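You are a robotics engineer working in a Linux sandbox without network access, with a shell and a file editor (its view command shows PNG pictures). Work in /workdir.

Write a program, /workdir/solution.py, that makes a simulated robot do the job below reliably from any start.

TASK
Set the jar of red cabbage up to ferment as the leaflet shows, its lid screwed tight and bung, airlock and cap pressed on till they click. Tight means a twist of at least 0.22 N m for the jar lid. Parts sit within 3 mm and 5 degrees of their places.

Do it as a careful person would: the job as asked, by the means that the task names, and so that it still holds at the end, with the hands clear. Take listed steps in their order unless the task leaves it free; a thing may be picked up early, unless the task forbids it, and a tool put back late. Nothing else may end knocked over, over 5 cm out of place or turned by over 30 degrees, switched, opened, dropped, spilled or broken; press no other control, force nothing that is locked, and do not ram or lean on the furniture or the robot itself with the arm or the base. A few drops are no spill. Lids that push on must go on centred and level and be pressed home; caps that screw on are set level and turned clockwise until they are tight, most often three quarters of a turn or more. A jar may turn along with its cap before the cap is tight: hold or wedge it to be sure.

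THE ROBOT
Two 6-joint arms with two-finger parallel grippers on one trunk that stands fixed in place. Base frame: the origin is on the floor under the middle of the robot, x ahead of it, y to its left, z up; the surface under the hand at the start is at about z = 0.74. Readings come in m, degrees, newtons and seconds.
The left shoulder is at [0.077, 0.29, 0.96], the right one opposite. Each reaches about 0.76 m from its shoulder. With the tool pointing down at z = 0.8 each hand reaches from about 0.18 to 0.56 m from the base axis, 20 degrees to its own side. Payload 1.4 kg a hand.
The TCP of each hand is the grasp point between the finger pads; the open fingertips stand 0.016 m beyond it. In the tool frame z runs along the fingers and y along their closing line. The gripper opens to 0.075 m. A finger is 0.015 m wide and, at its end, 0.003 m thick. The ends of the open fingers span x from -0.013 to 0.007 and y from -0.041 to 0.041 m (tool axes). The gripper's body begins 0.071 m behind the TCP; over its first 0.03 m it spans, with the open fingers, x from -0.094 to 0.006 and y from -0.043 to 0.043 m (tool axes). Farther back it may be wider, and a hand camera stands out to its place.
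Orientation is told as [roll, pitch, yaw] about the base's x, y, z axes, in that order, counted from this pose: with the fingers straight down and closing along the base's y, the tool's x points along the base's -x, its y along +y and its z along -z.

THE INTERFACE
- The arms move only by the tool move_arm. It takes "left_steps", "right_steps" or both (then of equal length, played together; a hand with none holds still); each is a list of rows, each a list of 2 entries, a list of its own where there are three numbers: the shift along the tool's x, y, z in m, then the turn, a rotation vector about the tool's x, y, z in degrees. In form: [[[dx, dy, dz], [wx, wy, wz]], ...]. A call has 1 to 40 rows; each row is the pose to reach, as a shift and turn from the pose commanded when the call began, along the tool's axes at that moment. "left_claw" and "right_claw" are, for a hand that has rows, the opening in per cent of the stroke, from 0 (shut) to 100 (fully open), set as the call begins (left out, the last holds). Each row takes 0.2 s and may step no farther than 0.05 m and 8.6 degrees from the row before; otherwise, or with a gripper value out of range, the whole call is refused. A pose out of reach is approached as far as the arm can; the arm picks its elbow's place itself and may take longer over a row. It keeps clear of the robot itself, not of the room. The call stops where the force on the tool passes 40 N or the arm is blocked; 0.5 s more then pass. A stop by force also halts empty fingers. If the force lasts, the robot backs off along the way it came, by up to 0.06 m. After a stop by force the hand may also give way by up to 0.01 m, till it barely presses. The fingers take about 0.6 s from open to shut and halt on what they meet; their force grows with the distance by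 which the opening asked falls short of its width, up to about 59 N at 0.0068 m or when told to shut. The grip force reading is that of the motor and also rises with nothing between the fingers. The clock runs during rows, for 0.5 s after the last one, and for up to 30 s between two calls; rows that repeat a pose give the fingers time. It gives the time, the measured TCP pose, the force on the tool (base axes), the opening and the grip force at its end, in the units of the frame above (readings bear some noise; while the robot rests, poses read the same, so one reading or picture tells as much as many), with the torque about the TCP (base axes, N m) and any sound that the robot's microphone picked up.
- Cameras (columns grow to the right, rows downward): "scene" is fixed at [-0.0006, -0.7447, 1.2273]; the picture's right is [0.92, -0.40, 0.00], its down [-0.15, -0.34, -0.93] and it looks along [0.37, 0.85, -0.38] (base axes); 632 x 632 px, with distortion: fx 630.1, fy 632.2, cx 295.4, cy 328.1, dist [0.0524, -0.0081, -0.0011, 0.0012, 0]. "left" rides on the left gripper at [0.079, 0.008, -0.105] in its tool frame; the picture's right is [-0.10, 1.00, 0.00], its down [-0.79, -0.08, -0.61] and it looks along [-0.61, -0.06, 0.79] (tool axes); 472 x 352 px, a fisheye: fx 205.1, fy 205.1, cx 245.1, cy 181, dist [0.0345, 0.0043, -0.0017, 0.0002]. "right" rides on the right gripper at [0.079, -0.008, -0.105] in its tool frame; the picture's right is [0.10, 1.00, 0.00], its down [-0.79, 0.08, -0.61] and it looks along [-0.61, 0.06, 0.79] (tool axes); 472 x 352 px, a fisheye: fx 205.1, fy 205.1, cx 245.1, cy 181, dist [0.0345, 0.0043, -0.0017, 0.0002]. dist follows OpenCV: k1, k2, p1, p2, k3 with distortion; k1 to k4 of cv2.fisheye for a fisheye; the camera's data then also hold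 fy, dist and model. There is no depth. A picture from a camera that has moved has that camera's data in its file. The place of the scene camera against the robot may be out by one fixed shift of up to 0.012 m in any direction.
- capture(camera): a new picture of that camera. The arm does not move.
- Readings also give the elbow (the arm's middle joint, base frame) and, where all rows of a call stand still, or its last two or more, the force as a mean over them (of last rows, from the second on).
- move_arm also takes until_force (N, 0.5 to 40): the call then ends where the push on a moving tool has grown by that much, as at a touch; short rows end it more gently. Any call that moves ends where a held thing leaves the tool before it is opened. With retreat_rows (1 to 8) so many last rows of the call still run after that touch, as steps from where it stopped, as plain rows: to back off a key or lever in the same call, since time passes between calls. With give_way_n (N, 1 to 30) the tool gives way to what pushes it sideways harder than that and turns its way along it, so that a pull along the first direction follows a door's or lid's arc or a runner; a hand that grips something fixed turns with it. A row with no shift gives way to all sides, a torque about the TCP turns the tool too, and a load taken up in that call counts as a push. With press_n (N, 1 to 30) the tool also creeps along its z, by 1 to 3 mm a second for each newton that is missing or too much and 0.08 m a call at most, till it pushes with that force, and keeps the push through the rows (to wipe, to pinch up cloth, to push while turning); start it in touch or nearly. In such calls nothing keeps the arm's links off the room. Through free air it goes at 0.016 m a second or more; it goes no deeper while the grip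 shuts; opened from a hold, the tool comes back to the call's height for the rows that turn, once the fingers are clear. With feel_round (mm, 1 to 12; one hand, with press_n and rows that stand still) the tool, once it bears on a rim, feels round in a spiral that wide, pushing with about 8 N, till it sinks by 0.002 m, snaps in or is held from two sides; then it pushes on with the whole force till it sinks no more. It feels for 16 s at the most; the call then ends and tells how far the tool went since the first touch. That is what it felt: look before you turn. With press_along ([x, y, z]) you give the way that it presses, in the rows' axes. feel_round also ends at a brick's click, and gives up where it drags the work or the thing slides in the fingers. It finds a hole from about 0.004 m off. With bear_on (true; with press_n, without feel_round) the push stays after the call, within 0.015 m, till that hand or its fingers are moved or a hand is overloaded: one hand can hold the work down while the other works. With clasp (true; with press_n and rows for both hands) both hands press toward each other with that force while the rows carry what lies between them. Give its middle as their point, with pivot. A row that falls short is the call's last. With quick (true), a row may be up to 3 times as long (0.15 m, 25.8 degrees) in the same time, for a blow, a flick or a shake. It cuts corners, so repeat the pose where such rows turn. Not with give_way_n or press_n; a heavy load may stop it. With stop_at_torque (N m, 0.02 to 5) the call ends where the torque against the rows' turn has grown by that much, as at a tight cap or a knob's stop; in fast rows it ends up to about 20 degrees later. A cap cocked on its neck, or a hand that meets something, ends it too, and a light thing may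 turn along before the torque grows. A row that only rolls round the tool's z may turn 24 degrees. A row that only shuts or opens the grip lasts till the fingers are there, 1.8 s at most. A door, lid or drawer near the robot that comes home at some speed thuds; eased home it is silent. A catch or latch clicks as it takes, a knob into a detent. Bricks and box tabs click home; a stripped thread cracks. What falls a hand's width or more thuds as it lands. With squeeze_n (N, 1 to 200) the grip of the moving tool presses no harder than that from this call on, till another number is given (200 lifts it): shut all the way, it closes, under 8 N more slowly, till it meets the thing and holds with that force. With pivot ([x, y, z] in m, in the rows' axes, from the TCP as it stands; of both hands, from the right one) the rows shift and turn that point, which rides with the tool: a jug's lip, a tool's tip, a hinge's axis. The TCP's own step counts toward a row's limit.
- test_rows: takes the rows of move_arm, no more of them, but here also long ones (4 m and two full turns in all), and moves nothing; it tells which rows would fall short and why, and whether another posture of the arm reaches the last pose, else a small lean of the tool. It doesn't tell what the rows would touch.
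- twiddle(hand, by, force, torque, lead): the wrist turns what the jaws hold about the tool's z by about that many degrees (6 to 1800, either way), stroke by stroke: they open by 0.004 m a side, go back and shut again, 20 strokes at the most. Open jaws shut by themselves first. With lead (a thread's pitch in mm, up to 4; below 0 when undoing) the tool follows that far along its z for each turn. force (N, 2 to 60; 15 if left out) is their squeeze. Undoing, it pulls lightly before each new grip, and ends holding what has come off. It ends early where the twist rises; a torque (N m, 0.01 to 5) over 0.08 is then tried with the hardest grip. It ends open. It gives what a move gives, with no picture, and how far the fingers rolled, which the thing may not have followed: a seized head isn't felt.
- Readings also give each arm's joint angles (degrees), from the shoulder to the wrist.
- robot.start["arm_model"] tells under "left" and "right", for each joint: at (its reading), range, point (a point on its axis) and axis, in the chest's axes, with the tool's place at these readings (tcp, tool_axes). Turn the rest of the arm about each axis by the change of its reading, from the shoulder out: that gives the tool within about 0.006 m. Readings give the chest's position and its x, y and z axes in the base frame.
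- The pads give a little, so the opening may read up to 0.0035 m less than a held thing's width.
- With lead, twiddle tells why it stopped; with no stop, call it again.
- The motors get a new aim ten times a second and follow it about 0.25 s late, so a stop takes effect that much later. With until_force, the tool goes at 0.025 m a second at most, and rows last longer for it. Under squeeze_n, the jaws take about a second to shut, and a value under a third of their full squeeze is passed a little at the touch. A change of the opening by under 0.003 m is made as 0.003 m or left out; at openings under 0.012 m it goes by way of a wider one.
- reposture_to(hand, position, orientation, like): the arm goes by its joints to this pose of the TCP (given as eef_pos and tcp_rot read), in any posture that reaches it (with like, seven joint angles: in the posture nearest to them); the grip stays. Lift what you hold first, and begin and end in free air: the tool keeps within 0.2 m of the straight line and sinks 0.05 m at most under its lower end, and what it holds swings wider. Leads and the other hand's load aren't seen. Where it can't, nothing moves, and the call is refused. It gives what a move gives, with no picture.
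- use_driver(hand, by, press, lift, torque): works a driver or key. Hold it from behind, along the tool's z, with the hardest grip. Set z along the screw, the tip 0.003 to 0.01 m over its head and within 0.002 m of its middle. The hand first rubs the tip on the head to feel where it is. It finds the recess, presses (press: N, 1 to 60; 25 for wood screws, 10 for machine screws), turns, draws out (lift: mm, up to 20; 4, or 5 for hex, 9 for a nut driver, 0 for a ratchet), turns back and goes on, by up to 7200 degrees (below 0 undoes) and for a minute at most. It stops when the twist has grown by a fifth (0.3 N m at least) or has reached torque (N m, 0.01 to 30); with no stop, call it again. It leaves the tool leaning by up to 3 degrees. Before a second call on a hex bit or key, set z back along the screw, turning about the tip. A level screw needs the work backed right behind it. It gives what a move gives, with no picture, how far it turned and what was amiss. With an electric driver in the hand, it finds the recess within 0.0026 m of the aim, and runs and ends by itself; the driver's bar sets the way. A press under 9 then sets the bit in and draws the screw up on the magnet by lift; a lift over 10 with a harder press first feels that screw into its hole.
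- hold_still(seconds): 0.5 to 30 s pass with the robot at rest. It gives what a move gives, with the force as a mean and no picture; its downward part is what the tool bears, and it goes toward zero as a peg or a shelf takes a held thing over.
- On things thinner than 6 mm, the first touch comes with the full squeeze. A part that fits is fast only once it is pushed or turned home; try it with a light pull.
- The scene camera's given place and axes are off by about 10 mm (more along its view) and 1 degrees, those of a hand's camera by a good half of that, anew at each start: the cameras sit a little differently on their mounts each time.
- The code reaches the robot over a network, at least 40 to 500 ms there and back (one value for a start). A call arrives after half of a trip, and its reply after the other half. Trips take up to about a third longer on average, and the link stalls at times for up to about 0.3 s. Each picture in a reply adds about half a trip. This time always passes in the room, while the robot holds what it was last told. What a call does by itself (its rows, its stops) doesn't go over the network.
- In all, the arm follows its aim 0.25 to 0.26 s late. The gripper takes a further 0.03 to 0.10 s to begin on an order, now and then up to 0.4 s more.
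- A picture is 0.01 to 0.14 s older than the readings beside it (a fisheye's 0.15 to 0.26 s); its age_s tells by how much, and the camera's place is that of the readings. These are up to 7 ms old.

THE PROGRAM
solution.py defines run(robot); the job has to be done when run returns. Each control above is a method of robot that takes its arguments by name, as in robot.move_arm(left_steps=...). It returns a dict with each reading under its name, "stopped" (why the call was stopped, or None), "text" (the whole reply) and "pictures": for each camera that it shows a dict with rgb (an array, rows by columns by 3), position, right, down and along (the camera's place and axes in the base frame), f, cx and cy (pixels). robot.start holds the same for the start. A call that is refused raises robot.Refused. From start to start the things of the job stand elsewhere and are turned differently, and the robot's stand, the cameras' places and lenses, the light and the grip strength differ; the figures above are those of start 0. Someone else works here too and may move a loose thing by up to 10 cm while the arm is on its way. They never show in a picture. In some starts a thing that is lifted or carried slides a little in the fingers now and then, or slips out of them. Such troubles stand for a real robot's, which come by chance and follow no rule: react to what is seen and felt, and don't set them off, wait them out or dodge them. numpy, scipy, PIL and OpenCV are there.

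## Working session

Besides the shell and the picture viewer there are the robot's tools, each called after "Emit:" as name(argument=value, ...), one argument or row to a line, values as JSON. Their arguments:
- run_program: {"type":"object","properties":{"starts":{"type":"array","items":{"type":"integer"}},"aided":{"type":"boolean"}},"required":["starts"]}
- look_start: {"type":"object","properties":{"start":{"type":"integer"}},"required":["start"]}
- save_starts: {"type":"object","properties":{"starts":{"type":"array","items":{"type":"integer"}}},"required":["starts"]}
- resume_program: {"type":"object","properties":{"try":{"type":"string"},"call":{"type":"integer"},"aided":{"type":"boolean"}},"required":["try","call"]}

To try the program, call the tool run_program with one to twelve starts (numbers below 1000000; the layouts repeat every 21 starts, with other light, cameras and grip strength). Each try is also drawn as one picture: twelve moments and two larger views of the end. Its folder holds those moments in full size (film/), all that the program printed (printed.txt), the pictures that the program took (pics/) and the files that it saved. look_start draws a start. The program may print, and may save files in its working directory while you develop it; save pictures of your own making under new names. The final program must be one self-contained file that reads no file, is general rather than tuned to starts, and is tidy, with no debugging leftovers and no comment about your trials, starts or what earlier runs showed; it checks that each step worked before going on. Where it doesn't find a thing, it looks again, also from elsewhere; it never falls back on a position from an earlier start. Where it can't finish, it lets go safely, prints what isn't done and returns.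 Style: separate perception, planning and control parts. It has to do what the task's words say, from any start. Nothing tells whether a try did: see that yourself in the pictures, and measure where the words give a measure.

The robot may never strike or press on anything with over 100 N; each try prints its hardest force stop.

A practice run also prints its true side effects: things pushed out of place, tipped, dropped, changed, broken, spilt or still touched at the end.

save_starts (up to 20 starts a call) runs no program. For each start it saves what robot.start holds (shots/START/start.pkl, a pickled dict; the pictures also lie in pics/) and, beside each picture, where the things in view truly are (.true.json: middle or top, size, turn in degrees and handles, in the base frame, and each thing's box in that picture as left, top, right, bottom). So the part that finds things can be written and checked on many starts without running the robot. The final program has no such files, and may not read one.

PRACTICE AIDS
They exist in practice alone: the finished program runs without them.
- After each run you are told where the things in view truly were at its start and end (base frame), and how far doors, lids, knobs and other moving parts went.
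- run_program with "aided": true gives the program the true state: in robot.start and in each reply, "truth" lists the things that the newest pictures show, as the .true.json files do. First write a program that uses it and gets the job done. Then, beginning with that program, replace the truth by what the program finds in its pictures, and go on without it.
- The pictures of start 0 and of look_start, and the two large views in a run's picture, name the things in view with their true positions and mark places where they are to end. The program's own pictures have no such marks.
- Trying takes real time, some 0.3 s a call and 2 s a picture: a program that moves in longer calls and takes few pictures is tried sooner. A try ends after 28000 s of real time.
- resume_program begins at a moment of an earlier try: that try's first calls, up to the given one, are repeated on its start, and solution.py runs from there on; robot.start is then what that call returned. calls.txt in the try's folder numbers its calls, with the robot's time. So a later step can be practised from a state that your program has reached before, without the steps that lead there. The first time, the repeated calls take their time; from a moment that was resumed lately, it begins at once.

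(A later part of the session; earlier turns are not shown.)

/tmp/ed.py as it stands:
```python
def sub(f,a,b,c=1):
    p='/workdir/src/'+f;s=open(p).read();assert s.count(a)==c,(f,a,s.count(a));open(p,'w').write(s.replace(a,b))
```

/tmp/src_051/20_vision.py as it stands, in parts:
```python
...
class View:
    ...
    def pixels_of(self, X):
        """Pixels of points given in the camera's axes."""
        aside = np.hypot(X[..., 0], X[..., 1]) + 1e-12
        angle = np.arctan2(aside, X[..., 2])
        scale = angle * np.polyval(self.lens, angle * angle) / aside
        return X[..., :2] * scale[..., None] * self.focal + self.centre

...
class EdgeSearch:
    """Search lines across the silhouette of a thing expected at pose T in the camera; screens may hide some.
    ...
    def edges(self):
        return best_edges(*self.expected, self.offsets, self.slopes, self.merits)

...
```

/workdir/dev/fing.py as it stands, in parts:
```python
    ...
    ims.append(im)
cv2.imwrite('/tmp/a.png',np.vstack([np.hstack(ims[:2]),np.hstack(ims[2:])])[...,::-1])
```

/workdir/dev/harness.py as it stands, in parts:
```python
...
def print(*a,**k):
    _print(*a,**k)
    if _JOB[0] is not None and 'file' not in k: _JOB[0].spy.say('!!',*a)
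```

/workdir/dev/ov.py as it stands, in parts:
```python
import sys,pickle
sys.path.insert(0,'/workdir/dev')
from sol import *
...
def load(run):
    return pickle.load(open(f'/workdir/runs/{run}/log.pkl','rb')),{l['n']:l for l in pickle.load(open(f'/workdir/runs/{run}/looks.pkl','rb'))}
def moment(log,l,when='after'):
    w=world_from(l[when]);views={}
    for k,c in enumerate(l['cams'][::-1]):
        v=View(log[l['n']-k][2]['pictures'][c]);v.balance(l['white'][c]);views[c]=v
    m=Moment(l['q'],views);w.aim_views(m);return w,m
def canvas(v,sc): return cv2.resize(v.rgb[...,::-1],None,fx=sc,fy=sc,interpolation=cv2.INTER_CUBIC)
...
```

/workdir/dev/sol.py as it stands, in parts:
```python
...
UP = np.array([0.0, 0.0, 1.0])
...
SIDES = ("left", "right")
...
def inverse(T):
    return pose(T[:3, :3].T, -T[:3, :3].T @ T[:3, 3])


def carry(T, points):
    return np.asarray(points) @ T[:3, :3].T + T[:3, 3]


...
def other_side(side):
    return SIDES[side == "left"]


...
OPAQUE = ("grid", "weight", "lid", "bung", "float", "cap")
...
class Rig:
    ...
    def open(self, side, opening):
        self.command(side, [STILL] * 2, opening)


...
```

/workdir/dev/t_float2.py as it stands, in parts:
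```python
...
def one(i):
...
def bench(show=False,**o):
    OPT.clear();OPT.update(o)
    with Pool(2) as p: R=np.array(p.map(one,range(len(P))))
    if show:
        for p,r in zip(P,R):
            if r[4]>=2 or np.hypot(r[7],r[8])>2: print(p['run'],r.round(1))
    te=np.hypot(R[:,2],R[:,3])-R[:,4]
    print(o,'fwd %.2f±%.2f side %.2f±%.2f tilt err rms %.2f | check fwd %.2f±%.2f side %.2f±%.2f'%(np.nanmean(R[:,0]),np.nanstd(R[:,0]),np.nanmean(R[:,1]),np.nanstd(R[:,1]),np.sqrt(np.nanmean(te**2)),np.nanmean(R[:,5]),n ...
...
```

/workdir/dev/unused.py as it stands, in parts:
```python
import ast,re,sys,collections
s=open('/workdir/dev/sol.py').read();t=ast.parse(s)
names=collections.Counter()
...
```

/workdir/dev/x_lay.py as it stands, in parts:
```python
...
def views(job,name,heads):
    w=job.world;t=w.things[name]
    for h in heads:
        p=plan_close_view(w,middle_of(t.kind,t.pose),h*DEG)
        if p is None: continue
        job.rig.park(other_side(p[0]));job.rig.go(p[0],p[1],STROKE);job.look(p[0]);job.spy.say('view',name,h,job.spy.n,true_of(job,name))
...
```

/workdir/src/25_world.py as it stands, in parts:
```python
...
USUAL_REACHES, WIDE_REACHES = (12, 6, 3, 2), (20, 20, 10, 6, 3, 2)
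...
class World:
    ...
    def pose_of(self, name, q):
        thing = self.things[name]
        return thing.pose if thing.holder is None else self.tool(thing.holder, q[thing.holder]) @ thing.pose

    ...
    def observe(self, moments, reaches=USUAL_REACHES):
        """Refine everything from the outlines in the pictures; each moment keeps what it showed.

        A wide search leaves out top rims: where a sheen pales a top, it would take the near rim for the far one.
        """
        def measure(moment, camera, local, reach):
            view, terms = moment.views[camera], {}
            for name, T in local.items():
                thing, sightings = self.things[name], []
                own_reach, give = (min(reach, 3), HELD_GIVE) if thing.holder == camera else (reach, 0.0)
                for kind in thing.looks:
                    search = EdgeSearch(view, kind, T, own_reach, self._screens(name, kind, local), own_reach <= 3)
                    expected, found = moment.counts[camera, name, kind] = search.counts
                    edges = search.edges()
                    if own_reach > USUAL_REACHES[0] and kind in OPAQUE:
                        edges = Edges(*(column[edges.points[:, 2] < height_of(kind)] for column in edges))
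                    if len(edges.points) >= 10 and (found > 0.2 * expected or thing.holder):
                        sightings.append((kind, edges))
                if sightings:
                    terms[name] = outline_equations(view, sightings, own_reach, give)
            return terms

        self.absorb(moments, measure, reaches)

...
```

```bash
cd /workdir && for r in 044_start1006 045_start1314 050_start2172 044_start1336 044_start1072; do echo $r; sed -n '/^===== float$/,/checkpoint float/p' runs/$r/trace.txt | grep "held\|slid\|check \|^--" | cut -c1-130 | sed 's/ \+/ /g' | tail -11; done
```

```text
044_start1006
 held float true[ -95. -311. 50.] tilt0 est[ -94.3 -316.4 52.9] tilt5.4 err[ 0.7 -5.4 2.9] inhand [ 0.3 -0.2 7.4] sd [1.3 
-- bring float
 held float true[-68. 29. 323.] tilt5 est[-65.9 28.7 324.1] tilt0.5 err[ 2.1 -0.3 1.1] inhand [ 0.1 -0.3 7.7] sd [1.1 0.2 2.
 held float true[ -4. 1. 284.] tilt6 est[ -2.8 1.3 285.5] tilt1.9 err[1.2 0.3 1.5] inhand [ 0.4 -0.3 7. ] sd [0.5 0.2 0.8]
-- enter float
 held float true[ 0. 1. 267.] tilt4 est[ 0.7 1.1 267.8] tilt0.2 err[0.7 0.1 0.8] inhand [ 0.8 -0.3 6.5] sd [0.4 0.1 0.6]
 held float true[ 0. 1. 267.] tilt4 est[ 0.7 0.4 267.7] tilt0.5 err[ 0.7 -0.6 0.7] inhand [ 1. -0.3 6.2] sd [0.3 0.1 0.
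 held float true[ 0. 0. 252.] tilt3 est[ 0.1 0. 252.7] tilt0.4 err[0.1 0. 0.7] inhand [ 1.2 -0.3 6.1] sd [0.4 0.1 0.5]
 held float true[ 1. -1. 240.] tilt4 est[ 1.2 -1.3 240.9] tilt0.6 err[ 0.2 -0.3 0.9] inhand [ 1.2 -0.3 6.1] sd [0.5 0.2 0.
 held float true[ 1. -1. 243.] tilt4 est[ 1.3 -0.8 243.5] tilt0.1 err[0.3 0.2 0.5] inhand [ 1.3 -0.3 6. ] sd [0.5 0.2 0.6]
 check float true[ -1. 1. 216.] tilt0 est[ -0.5 0.7 216.6] tilt0.3 err[ 0.5 -0.3 0.6] [('sunk float', np.int64(105), np.int
045_start1314
 held float true[-65. 28. 323.] tilt6 est[-63.7 28.9 325. ] tilt0.2 err[1.3 0.9 2. ] inhand [-1.2 -0.3 6.3] sd [1.1 0.2 2.3]
 held float true[ -1. 0. 286.] tilt6 est[ 0.3 0.8 287.7] tilt1.9 err[1.3 0.8 1.7] inhand [-1.3 -0.3 6.4] sd [0.5 0.2 0.9]
-- enter float
 held float true[ -1. 0. 265.] tilt4 est[ 0.7 0.7 266.9] tilt0.6 err[1.7 0.7 1.9] inhand [-1.2 -0.3 5.9] sd [0.4 0.1 0.7]
 held float true[ -1. 1. 265.] tilt3 est[ 0.7 1.2 267.1] tilt0.4 err[1.7 0.2 2.1] inhand [-1. -0.3 5.6] sd [0.3 0.1 0.6]
 held float true[ -2. -1. 265.] tilt3 est[ -0.3 0.3 266.6] tilt0.2 err[1.7 1.3 1.6] inhand [-0.9 -0.3 5.4] sd [0.3 0.1 0.5]
 held float true[ -3. 0. 251.] tilt2 est[ -1.5 0.4 251.8] tilt0.3 err[1.5 0.4 0.8] inhand [-0.7 -0.3 5.3] sd [0.4 0.2 0.5]
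 held float true[ -1. -1. 244.] tilt3 est[ 0.2 -0.8 245.6] tilt0.3 err[1.2 0.2 1.6] inhand [-0.6 -0.3 5.3] sd [0.5 0.2 0.6]
 held float true[ -1. -1. 244.] tilt3 est[ 0.4 -0.8 245.5] tilt0.7 err[1.4 0.2 1.5] inhand [-0.6 -0.3 5.3] sd [0.5 0.2 0.7]
 held float true[ 0. -1. 244.] tilt3 est[ 0.6 -0.5 244.8] tilt0.6 err[0.6 0.5 0.8] inhand [-0.5 -0.3 5.4] sd [0.6 0.2 0.8]
 check float true[ -2. -1. 216.] tilt0 est[ -0.5 0.3 217.2] tilt1.3 err[1.5 1.3 1.2] [('sunk float', np.int64(102), np.int64(
050_start2172
 held float true[-64. 30. 321.] tilt0 est[-62.9 31.1 321.9] tilt2.9 err[1.1 1.1 0.9] inhand [ 2.8 -0.1 10.8] sd [0.9 0.2 2. ]
 held float true[ -3. 2. 286.] tilt3 est[ -2.4 3.2 286.5] tilt0.2 err[0.6 1.2 0.5] inhand [ 3. -0.1 10.2] sd [0.5 0.1 1. ]
-- enter float
 held float true[ -2. 0. 265.] tilt2 est[ -1.6 0.8 264.9] tilt0.1 err[ 0.4 0.8 -0.1] inhand [ 3.1 -0.1 10. ] sd [0.4 0.1 0.
 held float true[ -1. -1. 269.] tilt3 est[ 0.2 0.1 269. ] tilt0.7 err[1.2 1.1 0. ] inhand [ 3.1 -0.1 10. ] sd [0.3 0.1 0.6]
 held float true[ -1. -1. 268.] tilt2 est[ -0.7 0.2 268.8] tilt0.6 err[0.3 1.2 0.8] inhand [ 3.1 -0.1 9.9] sd [0.3 0.1 0.6]
 held float true[ -2. 0. 251.] tilt1 est[ -1.3 0.4 251.3] tilt0.6 err[0.7 0.4 0.3] inhand [ 3.3 -0.1 9.8] sd [0.4 0.1 0.6]
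 held float true[ -1. -1. 238.] tilt2 est[ -0.3 -0.2 238. ] tilt0.7 err[0.7 0.8 0. ] inhand [ 3.4 -0.1 9.9] sd [0.5 0.2 0.7]
 held float true[ -1. -1. 240.] tilt3 est[ -0.8 -0.3 239.9] tilt0.3 err[ 0.2 0.7 -0.1] inhand [ 3.4 -0.1 10. ] sd [0.5 0.2 0.
 held float true[ 0. -1. 242.] tilt3 est[ -0.2 -0.5 241.7] tilt0.5 err[-0.2 0.5 -0.3] inhand [ 3.4 -0.1 10. ] sd [0.6 0.2 0.
 check float true[ -2. -1. 216.] tilt0 est[ -1. 0. 216.5] tilt0.4 err[1. 1. 0.5] [('sunk float', np.int64(103), np.int64(
044_start1336
 held float true[-158. -274. 51.] tilt0 est[-165.2 -288.1 59.6] tilt3.2 err[ -7.2 -14.1 8.6] inhand [-3.8 0.1 4.9] sd [1
-- bring float
 held float true[-65. 47. 328.] tilt6 est[-58. 42.3 327. ] tilt0.9 err[ 7. -4.7 -1. ] inhand [-3.6 0.1 4.7] sd [1.4 0.2 2.
 held float true[ -6. 6. 287.] tilt5 est[ -5.1 6.1 287.6] tilt1.2 err[0.9 0.1 0.6] inhand [-0.5 0.1 -1.7] sd [0.5 0.2 0.9]
-- enter float
 held float true[ 0. 2. 266.] tilt3 est[ 1.1 1.5 267.2] tilt0.3 err[ 1.1 -0.5 1.2] inhand [-0.2 0.1 -2.3] sd [0.4 0.1 0.
 held float true[ 0. 1. 267.] tilt3 est[ 0.8 1. 267.5] tilt0.5 err[ 0.8 -0. 0.5] inhand [ 0. 0.1 -2.5] sd [0.3 0.1 0.
 held float true[ -1. 1. 251.] tilt3 est[ -0.9 0.9 251.6] tilt0.3 err[ 0.1 -0.1 0.6] inhand [ 0.2 0.1 -2.8] sd [0.4 0.2 0.
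 held float true[ 0. 0. 246.] tilt3 est[ 1. -0.5 246.9] tilt0.1 err[ 1. -0.5 0.9] inhand [ 0.2 0.1 -2.9] sd [0.5 0.2 0.
 held float true[ 0. 0. 246.] tilt3 est[ 1. 0. 247.1] tilt0.5 err[1. 0. 1.1] inhand [ 0. 0. -3.] sd [0.6 0.2 0.7]
 check float true[ -1. 1. 216.] tilt0 est[ -0.4 0.8 216.4] tilt0.5 err[ 0.6 -0.2 0.4] [('sunk float', np.int64(105), np.int
044_start1072
-- grasp float right
 slid [-0.8 0. -0.6] 0.0
 held float true[ 68. -227. 51.] tilt0 est[ 68.8 -230. 52. ] tilt0.2 err[ 0.8 -3. 1. ] inhand [-0.1 -0.1 8.2] sd [1. 
-- bring float
 held float true[-51. -43. 321.] tilt0 est[-51. -44. 323.4] tilt0.1 err[ 0. -1. 2.4] inhand [-0.1 -0.1 7.8] sd [0.9 0.2 1.
 held float true[ 0. 1. 286.] tilt0 est[ 0.7 0.6 287.2] tilt0.3 err[ 0.7 -0.4 1.2] inhand [-0.3 -0.1 8.3] sd [0.4 0.2 0.
-- enter float
 held float true[ 0. 0. 267.] tilt0 est[ 0.8 0.4 268.4] tilt0.1 err[0.8 0.4 1.4] inhand [-0.2 -0.1 8.3] sd [0.4 0.1 0.6]
 held float true[ 0. 0. 248.] tilt1 est[ 0.1 -0.3 249.5] tilt0.6 err[ 0.1 -0.3 1.5] inhand [-0.2 -0.2 8.2] sd [0.5 0.2 0.
 held float true[ 1. 0. 237.] tilt0 est[ 1.1 0.4 238.3] tilt0.1 err[0.1 0.4 1.3] inhand [-0.2 -0.2 8.2] sd [0.5 0.2 0.7]
 check float true[ 2. 3. 216.] tilt0 est[ 2.1 2.6 217. ] tilt0.9 err[ 0.1 -0.4 1. ] [('sunk float', np.int64(55), np.int6
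```

```bash
cd /workdir && sed -n 260,275p src/20_vision.py; cat > /tmp/x.py <<'E'
import sys;sys.path.insert(0,'/workdir/dev')
from ov import *
import re
ims=[]
for run in ('044_start1006','045_start1314','050_start2172','044_start1336'):
    log,looks=load(run);ns=[n for n,l in looks.items() if l['after']['things']['float']['holder']]
    row=[]
    two=[n for n in ns if len(looks[n]['cams'])==2]
    for n,own in ((ns[0],1),(ns[1],1),(two[1],1),(two[1],0)):
        w,m=moment(log,looks[n]);h=w.things['float'].holder;v=m.views[h if own else other_side(h)];T=inverse(v.pose)@w.pose_of('float',m.q)
        sc,r=(5,38) if own else (10,19)
        im=canvas(v,sc);s=EdgeSearch(v,'float',T,2,(),True)
        for p in s.expected.pixels: cv2.circle(im,tuple(((p+.5)*sc).astype(int)),1,(255,0,0),-1)
        for p in s.edges().pixels: cv2.circle(im,tuple(((p+.5)*sc).astype(int)),1,(0,0,255),-1)
        p=v.pixels_of(carry(T,UP*0.018)).astype(int);row.append(im[(p[1]-r)*sc:(p[1]+r)*sc,(p[0]-r)*sc:(p[0]+r)*sc])
    ims.append(np.hstack(row))
cv2.imwrite('/tmp/a.png',np.vstack(ims))
E
python3 /tmp/x.py
```

```text
    H, g = J.T * weights @ J, J.T * weights @ misfit
    gain = np.linalg.solve(H[6:, 6:] + np.diag((slack + give * np.array([0, 0, 1, 0.5, 0.5])) ** -2.0), H[6:, :6]).T
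    return H[:6, :6] - gain @ H[6:, :6], g[:6] - gain @ g[6:]


def finger_outline(opening):
    """The outer and inner edge of each finger as the hand's camera sees them, with the side that is free."""
    z_outer, z_inner = np.linspace(13, -44, 40), np.linspace(16, -20, 20)
    thickness = np.interp(-z_outer, np.arange(-16, 49, 8), [2.4, 3.6, 5, 6.2, 8.1, 11.6, 14.8, 18, 21.2])
    flare = np.interp(-z_inner, np.arange(-16, 25, 10), [-5.3, -14.9, -22.4, -28.5, -37.3])
    half = opening / 2 / MM
    for side in (-1, 1):
        yield np.c_[7 + 0.0091 * (16 - z_outer), side * (half + thickness), z_outer] * MM, side
        x, z = np.r_[np.linspace(3, -5.3, 6)[:-1], flare], np.r_[np.full(5, 16), z_inner]
        yield np.c_[x, np.full(25, side * (half + 0.4)), z] * MM, -side
```

View /tmp/a.png

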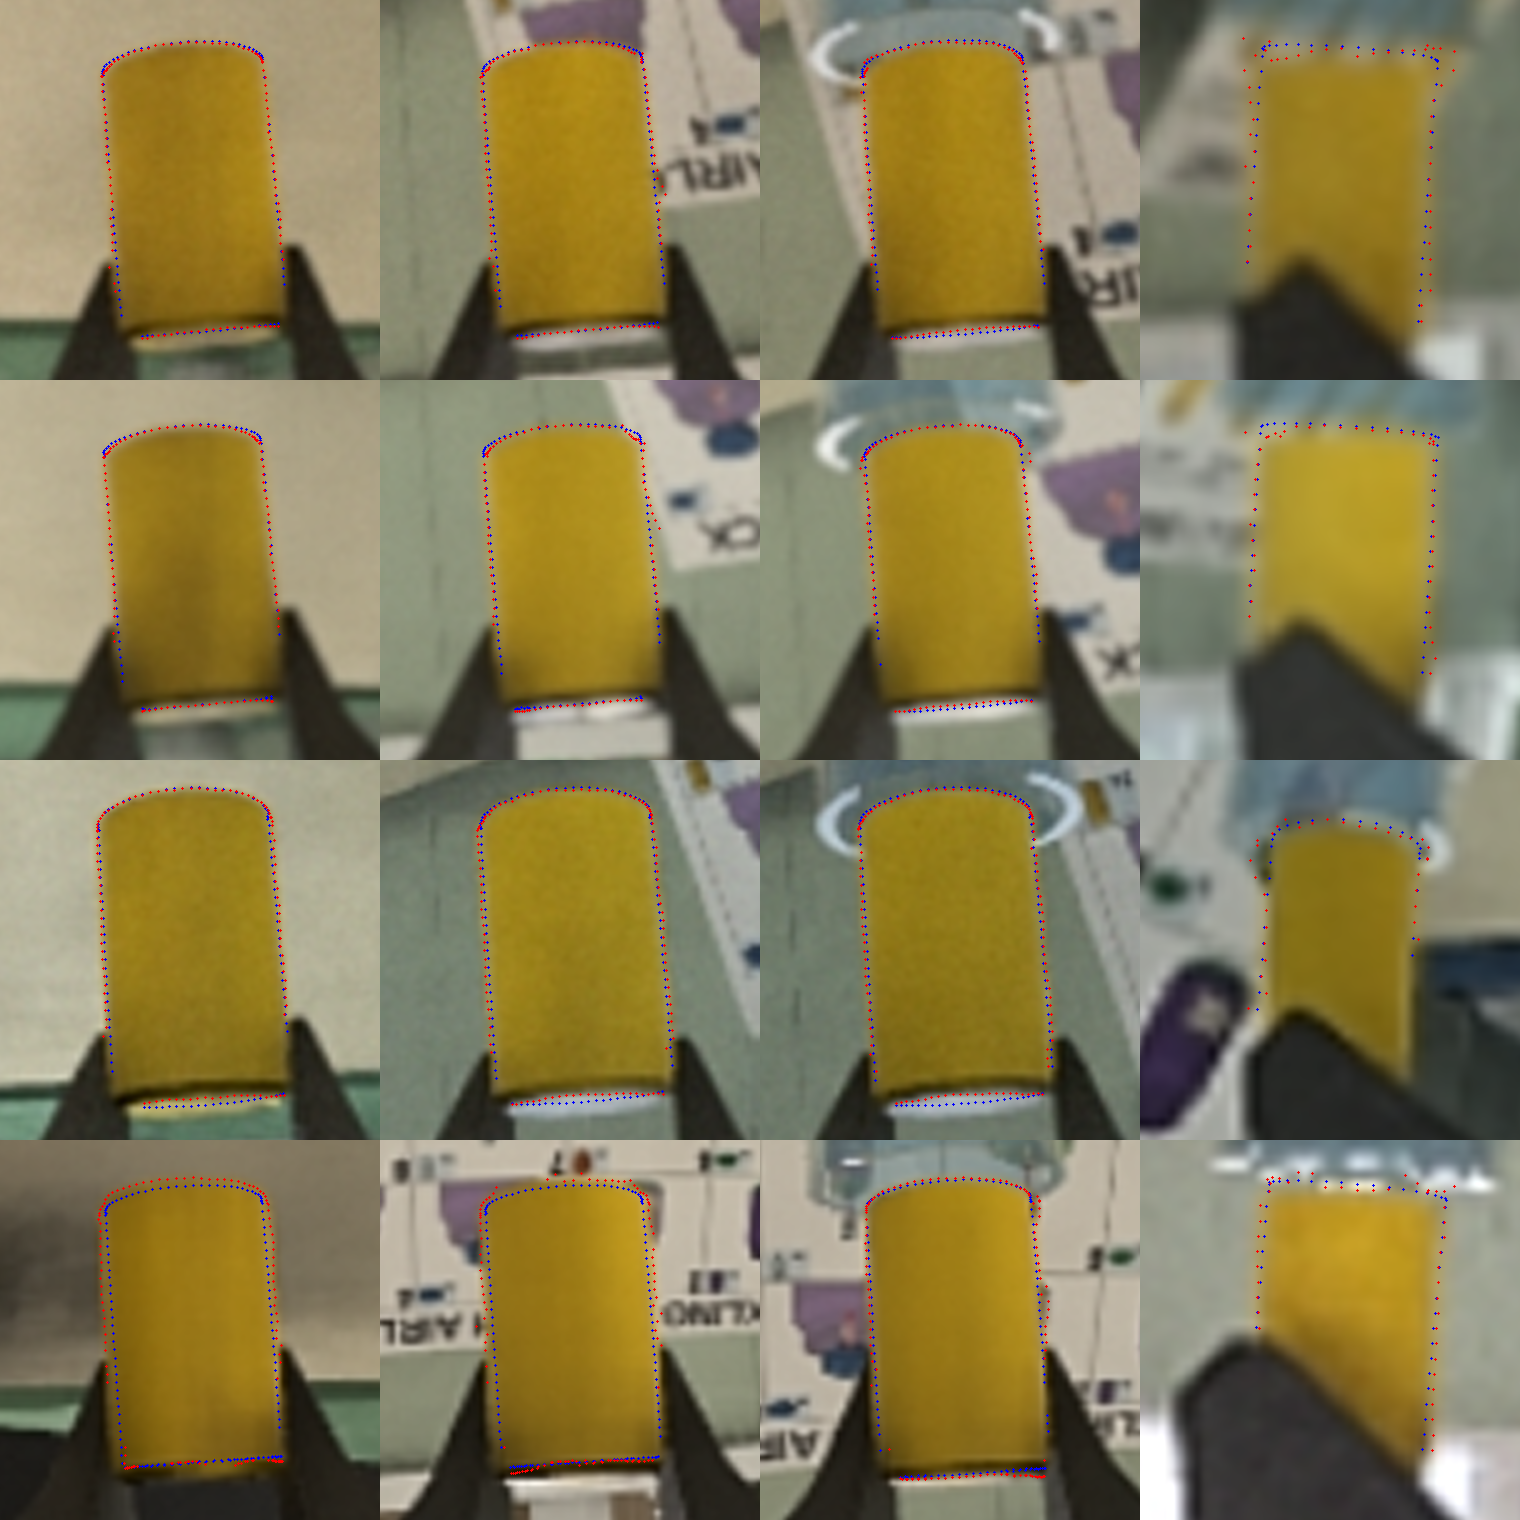

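```bash
cd /workdir && python3 - <<'E'
import sys; sys.path.insert(0,'/tmp')
from ed import sub
sub('25_world.py','''                    if own_reach > USUAL_REACHES[0] and kind in OPAQUE:
''','''                    if (own_reach > USUAL_REACHES[0] and kind in OPAQUE) or (thing.holder and kind == "float"):
''')
sub('25_world.py','''        A wide search leaves out top rims: where a sheen pales a top, it would take the near rim for the far one.
''','''        Top rims are left out in a wide search and on the held float: where a sheen pales a top,
        the near rim would be taken for the far one.
''')
E
python3 dev/build.py && cat > /tmp/x.py <<'E'
import sys;sys.path.insert(0,'/workdir/dev')
from t_float2 import *
bench(True);bench(True,sunk=1)
E
time python3 /tmp/x.py
```

```text
044_start1006 [-0.6  0.1 -4.   0.1  4.  -0.4 -0.2 -1.3  0.5]
044_start1072 [-0.6  0.6 -0.1  0.1  0.  -1.2  0.   3.5  1. ]
044_start1116 [-0.7  0.2 -0.2  0.1  2.  -0.9 -0.5  2.2 -0. ]
044_start1182 [ 0.  -0.1 -2.  -0.   2.  -0.2  0.2  0.   0. ]
044_start1336 [ 0.7 -0.2 -3.5  0.2  3.   0.5 -0.5 -1.4  0.2]
045_start1314 [-0.2  0.4 -2.4  0.4  3.   0.4  1.4 -1.4 -1.7]
045_start1358 [ 0.4  0.5 -1.6  0.2  2.   0.6  0.1 -2.  -0.3]
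045_start1380 [ 0.5  1.1 -0.1 -0.3  1.   1.2  1.2 -0.6 -2.1]
045_start1402 [ 0.5  0.4 -1.4  0.4  2.  -0.1 -0.2 -0.3  0.9]
045_start1468 [-0.4 -0.   0.1  0.   1.  -1.   0.6  2.2 -0.1]
046_start1556 [ 0.   0.3  0.8  0.   1.  -0.7  0.6  1.9 -1.2]
046_start1622 [-0.5  0.4 -2.4  0.1  2.  -0.8  0.9  0.4 -0.9]
046_start1688 [-0.7 -0.4  0.1 -0.1  0.  -0.6  1.   1.7 -1.5]
049_start1820 [ 0.3  0.5 -1.2 -0.1  2.  -0.3  0.5  0.2 -1. ]
049_start1864 [-0.2  0.  -1.8  0.   2.   0.1  0.4 -1.3  0.6]
050_start2172 [ 0.6  0.6 -3.6  0.3  3.   0.9  1.1 -1.4 -1.7]
050_start2260 [-0.   0.1 -2.6 -0.1  2.   0.5  0.1 -1.4  0.3]
050_start2282 [ 0.4 -0.6 -0.9 -0.4  1.   1.1 -0.2 -2.1  0.6]
052_start2326 [ 1.   0.8 -0.6  0.2  1.   1.2  1.  -1.5 -1.6]
{} fwd 0.12±0.52 side 0.18±0.45 tilt err rms 0.54 | check fwd -0.01±0.59 side 0.27±0.58
044_start1006 [-0.6  0.1 -4.4  0.2  4.  -0.4 -0.2 -1.3  0.5]
044_start1072 [-0.6  0.6 -0.6  0.1  0.  -1.2  0.   3.5  1. ]
044_start1116 [-0.8  0.2 -0.6  0.1  2.  -0.9 -0.5  2.2 -0. ]
044_start1182 [-0.3 -0.1 -1.9  0.2  2.  -0.2  0.2  0.   0. ]
044_start1336 [ 0.7 -0.2 -3.4  0.2  3.   0.5 -0.5 -1.4  0.2]
045_start1314 [ 0.   0.4 -2.7  0.4  3.   0.4  1.4 -1.4 -1.7]
045_start1358 [ 0.3  0.5 -2.   0.1  2.   0.6  0.1 -2.  -0.3]
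045_start1380 [ 0.3  1.2 -0.1 -0.4  1.   1.2  1.2 -0.6 -2.1]
045_start1402 [ 0.6  0.4 -1.7  0.5  2.  -0.1 -0.2 -0.3  0.9]
045_start1468 [-0.2  0.  -0.1  0.1  1.  -1.   0.6  2.2 -0.1]
046_start1556 [ 0.   0.3  0.5 -0.2  1.  -0.7  0.6  1.9 -1.2]
046_start1622 [-0.4  0.4 -2.7  0.1  2.  -0.8  0.9  0.4 -0.9]
046_start1688 [-0.7 -0.4  0.  -0.1  0.  -0.6  1.   1.7 -1.5]
049_start1820 [ 0.4  0.5 -2.  -0.   2.  -0.3  0.5  0.2 -1. ]
049_start1864 [-0.3  0.1 -1.9  0.1  2.   0.2  0.4 -1.3  0.6]
050_start2172 [ 0.4  0.6 -3.6  0.2  3.   0.9  1.1 -1.4 -1.7]
050_start2260 [-0.1  0.1 -2.3 -0.1  2.   0.4  0.1 -1.4  0.3]
050_start2282 [ 0.3 -0.6 -0.8 -0.4  1.   1.1 -0.2 -2.1  0.6]
052_start2326 [ 1.   0.8 -0.6  0.2  1.   1.2  1.  -1.5 -1.6]
{'sunk': 1} fwd 0.08±0.52 side 0.19±0.45 tilt err rms 0.56 | check fwd -0.01±0.59 side 0.26±0.58
real	2m43.404s
user	5m20.842s
sys	0m1.286s
```

```bash
cd /workdir && cat > /tmp/x.py <<'E'
import sys;sys.path.insert(0,'/workdir/dev')
from t_float2 import *
R=bench();np.save('/tmp/fl.npy',R);ok=np.isfinite(R).all(1)
side=np.array([[e[2][0][1] for e in p['ev'] if e[0]=='grip'][-1] for p in P])
A=np.c_[np.ones(len(R)),R[:,2]][ok];print('landing fwd = a + b*tilt',np.linalg.lstsq(A,R[ok,7],rcond=None)[0],'resid',np.std(R[ok,7]-A@np.linalg.lstsq(A,R[ok,7],rcond=None)[0]))
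for s in SIDES:
    k=ok&(side==s)&(abs(R[:,2])<1);print(s,k.sum(),'err',R[k,:2].mean(0),'landed',R[k,7:].mean(0),R[k,7:].std(0),'seen',(R[k,7:]+R[k,5:7]).mean(0),(R[k,7:]+R[k,5:7]).std(0))
E
python3 /tmp/x.py; cat > /tmp/y.py <<'E'
import sys;sys.path.insert(0,'/workdir/dev')
s=open('/workdir/dev/sol.py').read()
if sys.argv[1]=='1': s=s.replace('(thing.holder and kind == "float")','(thing.holder and kind == "float") or (thing.holder == camera and kind in OPAQUE)')
import types;m=types.ModuleType('sol');exec(s,m.__dict__);sys.modules['sol']=m
from replay import *
import glob
bench([d.split('/')[-1] for d in sorted(glob.glob('/workdir/runs/050_*'))])
E
(python3 /tmp/y.py 0; python3 /tmp/y.py 1) > /tmp/y.out 2>&1 &
```

```text
{} fwd 0.12±0.52 side 0.18±0.45 tilt err rms 0.54 | check fwd -0.01±0.59 side 0.27±0.58
landing fwd = a + b*tilt [0.53 0.59] resid 0.9206206653878366
left 32 err [0.18 0.25] landed [ 0.38 -0.43] [0.98 0.64] seen [ 0.34 -0.07] [0.54 0.36]
right 12 err [-0.05 -0.05] landed [0.76 0.23] [1.03 0.74] seen [0.65 0.18] [0.63 0.44]
```

```bash
sleep 560; cat /tmp/y.out
```

```text
grid     n12 fwd +0.14±0.45 side +0.10±0.36 z +0.93±0.41 tilt 0.3 max 0.6 | rms 0.60 max 0.91
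weight   n24 fwd +0.45±0.60 side +0.08±0.41 z +0.80±0.53 tilt 0.8 max 4.9 | rms 0.86 max 2.08
lid      n12 fwd +0.11±0.54 side +0.28±0.32 z +1.40±0.41 tilt 0.3 max 0.4 | rms 0.69 max 0.97
bung     n12 fwd +0.04±0.38 side -0.04±0.34 z +1.32±0.26 tilt 1.1 max 2.3 | rms 0.51 max 0.91
airlock  n12 fwd +0.00±0.66 side -0.03±0.32 z +1.18±0.68 tilt 1.0 max 2.8 | rms 0.74 max 1.43
float    n12 fwd +0.17±0.36 side +0.23±0.41 z +1.17±0.31 tilt 0.4 max 0.7 | rms 0.62 max 1.17
cap      n12 fwd +0.16±0.30 side +0.17±0.43 z +1.24±0.30 tilt 0.5 max 0.8 | rms 0.57 max 1.06
all rms 0.693
grid     n12 fwd +0.15±0.47 side +0.11±0.35 z +0.93±0.41 tilt 0.3 max 0.6 | rms 0.62 max 0.91
weight   n24 fwd +0.41±0.55 side +0.09±0.40 z +0.82±0.54 tilt 0.7 max 2.3 | rms 0.80 max 1.56
lid      n12 fwd +0.12±0.46 side +0.35±0.29 z +1.30±0.54 tilt 0.3 max 0.5 | rms 0.66 max 0.94
bung     n12 fwd +0.03±0.41 side -0.04±0.35 z +1.45±0.30 tilt 1.0 max 2.4 | rms 0.54 max 0.96
airlock  n12 fwd -0.02±0.61 side -0.04±0.33 z +0.87±0.58 tilt 0.9 max 2.8 | rms 0.70 max 1.37
float    n12 fwd +0.18±0.38 side +0.23±0.42 z +0.38±2.55 tilt 0.4 max 0.7 | rms 0.63 max 1.18
cap      n12 fwd +0.15±0.31 side +0.17±0.43 z +1.24±0.35 tilt 0.4 max 0.7 | rms 0.58 max 1.08
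all rms 0.672
```

```bash
cd /workdir; ls; wc -l src/*; grep -n "SEEMING_LEAD" -r src; cat /tmp/ed.py
```

```text
__pycache__
dev
pics
runs
shots
solution.py
src
start0
    18 src/00_head.py
   227 src/10_geometry.py
   355 src/20_vision.py
   349 src/25_world.py
   157 src/28_survey.py
   425 src/30_planning.py
   204 src/40_control.py
   600 src/50_task.py
  2335 total
src/50_task.py:35:SEEMING_LEAD = MM * np.array([0.4, 0, 0])
src/50_task.py:366:        aims, beyond = (AIMS - AIMS[0] + SEEMING_LEAD, 0.3 * MM) if name == "lid" else (AIMS, 1.5 * MM)
src/50_task.py:393:        aim = rot_z(rig.heading(thing.holder)) @ SEEMING_LEAD
def sub(f,a,b,c=1):
    p='/workdir/src/'+f;s=open(p).read();assert s.count(a)==c,(f,a,s.count(a));open(p,'w').write(s.replace(a,b))
```

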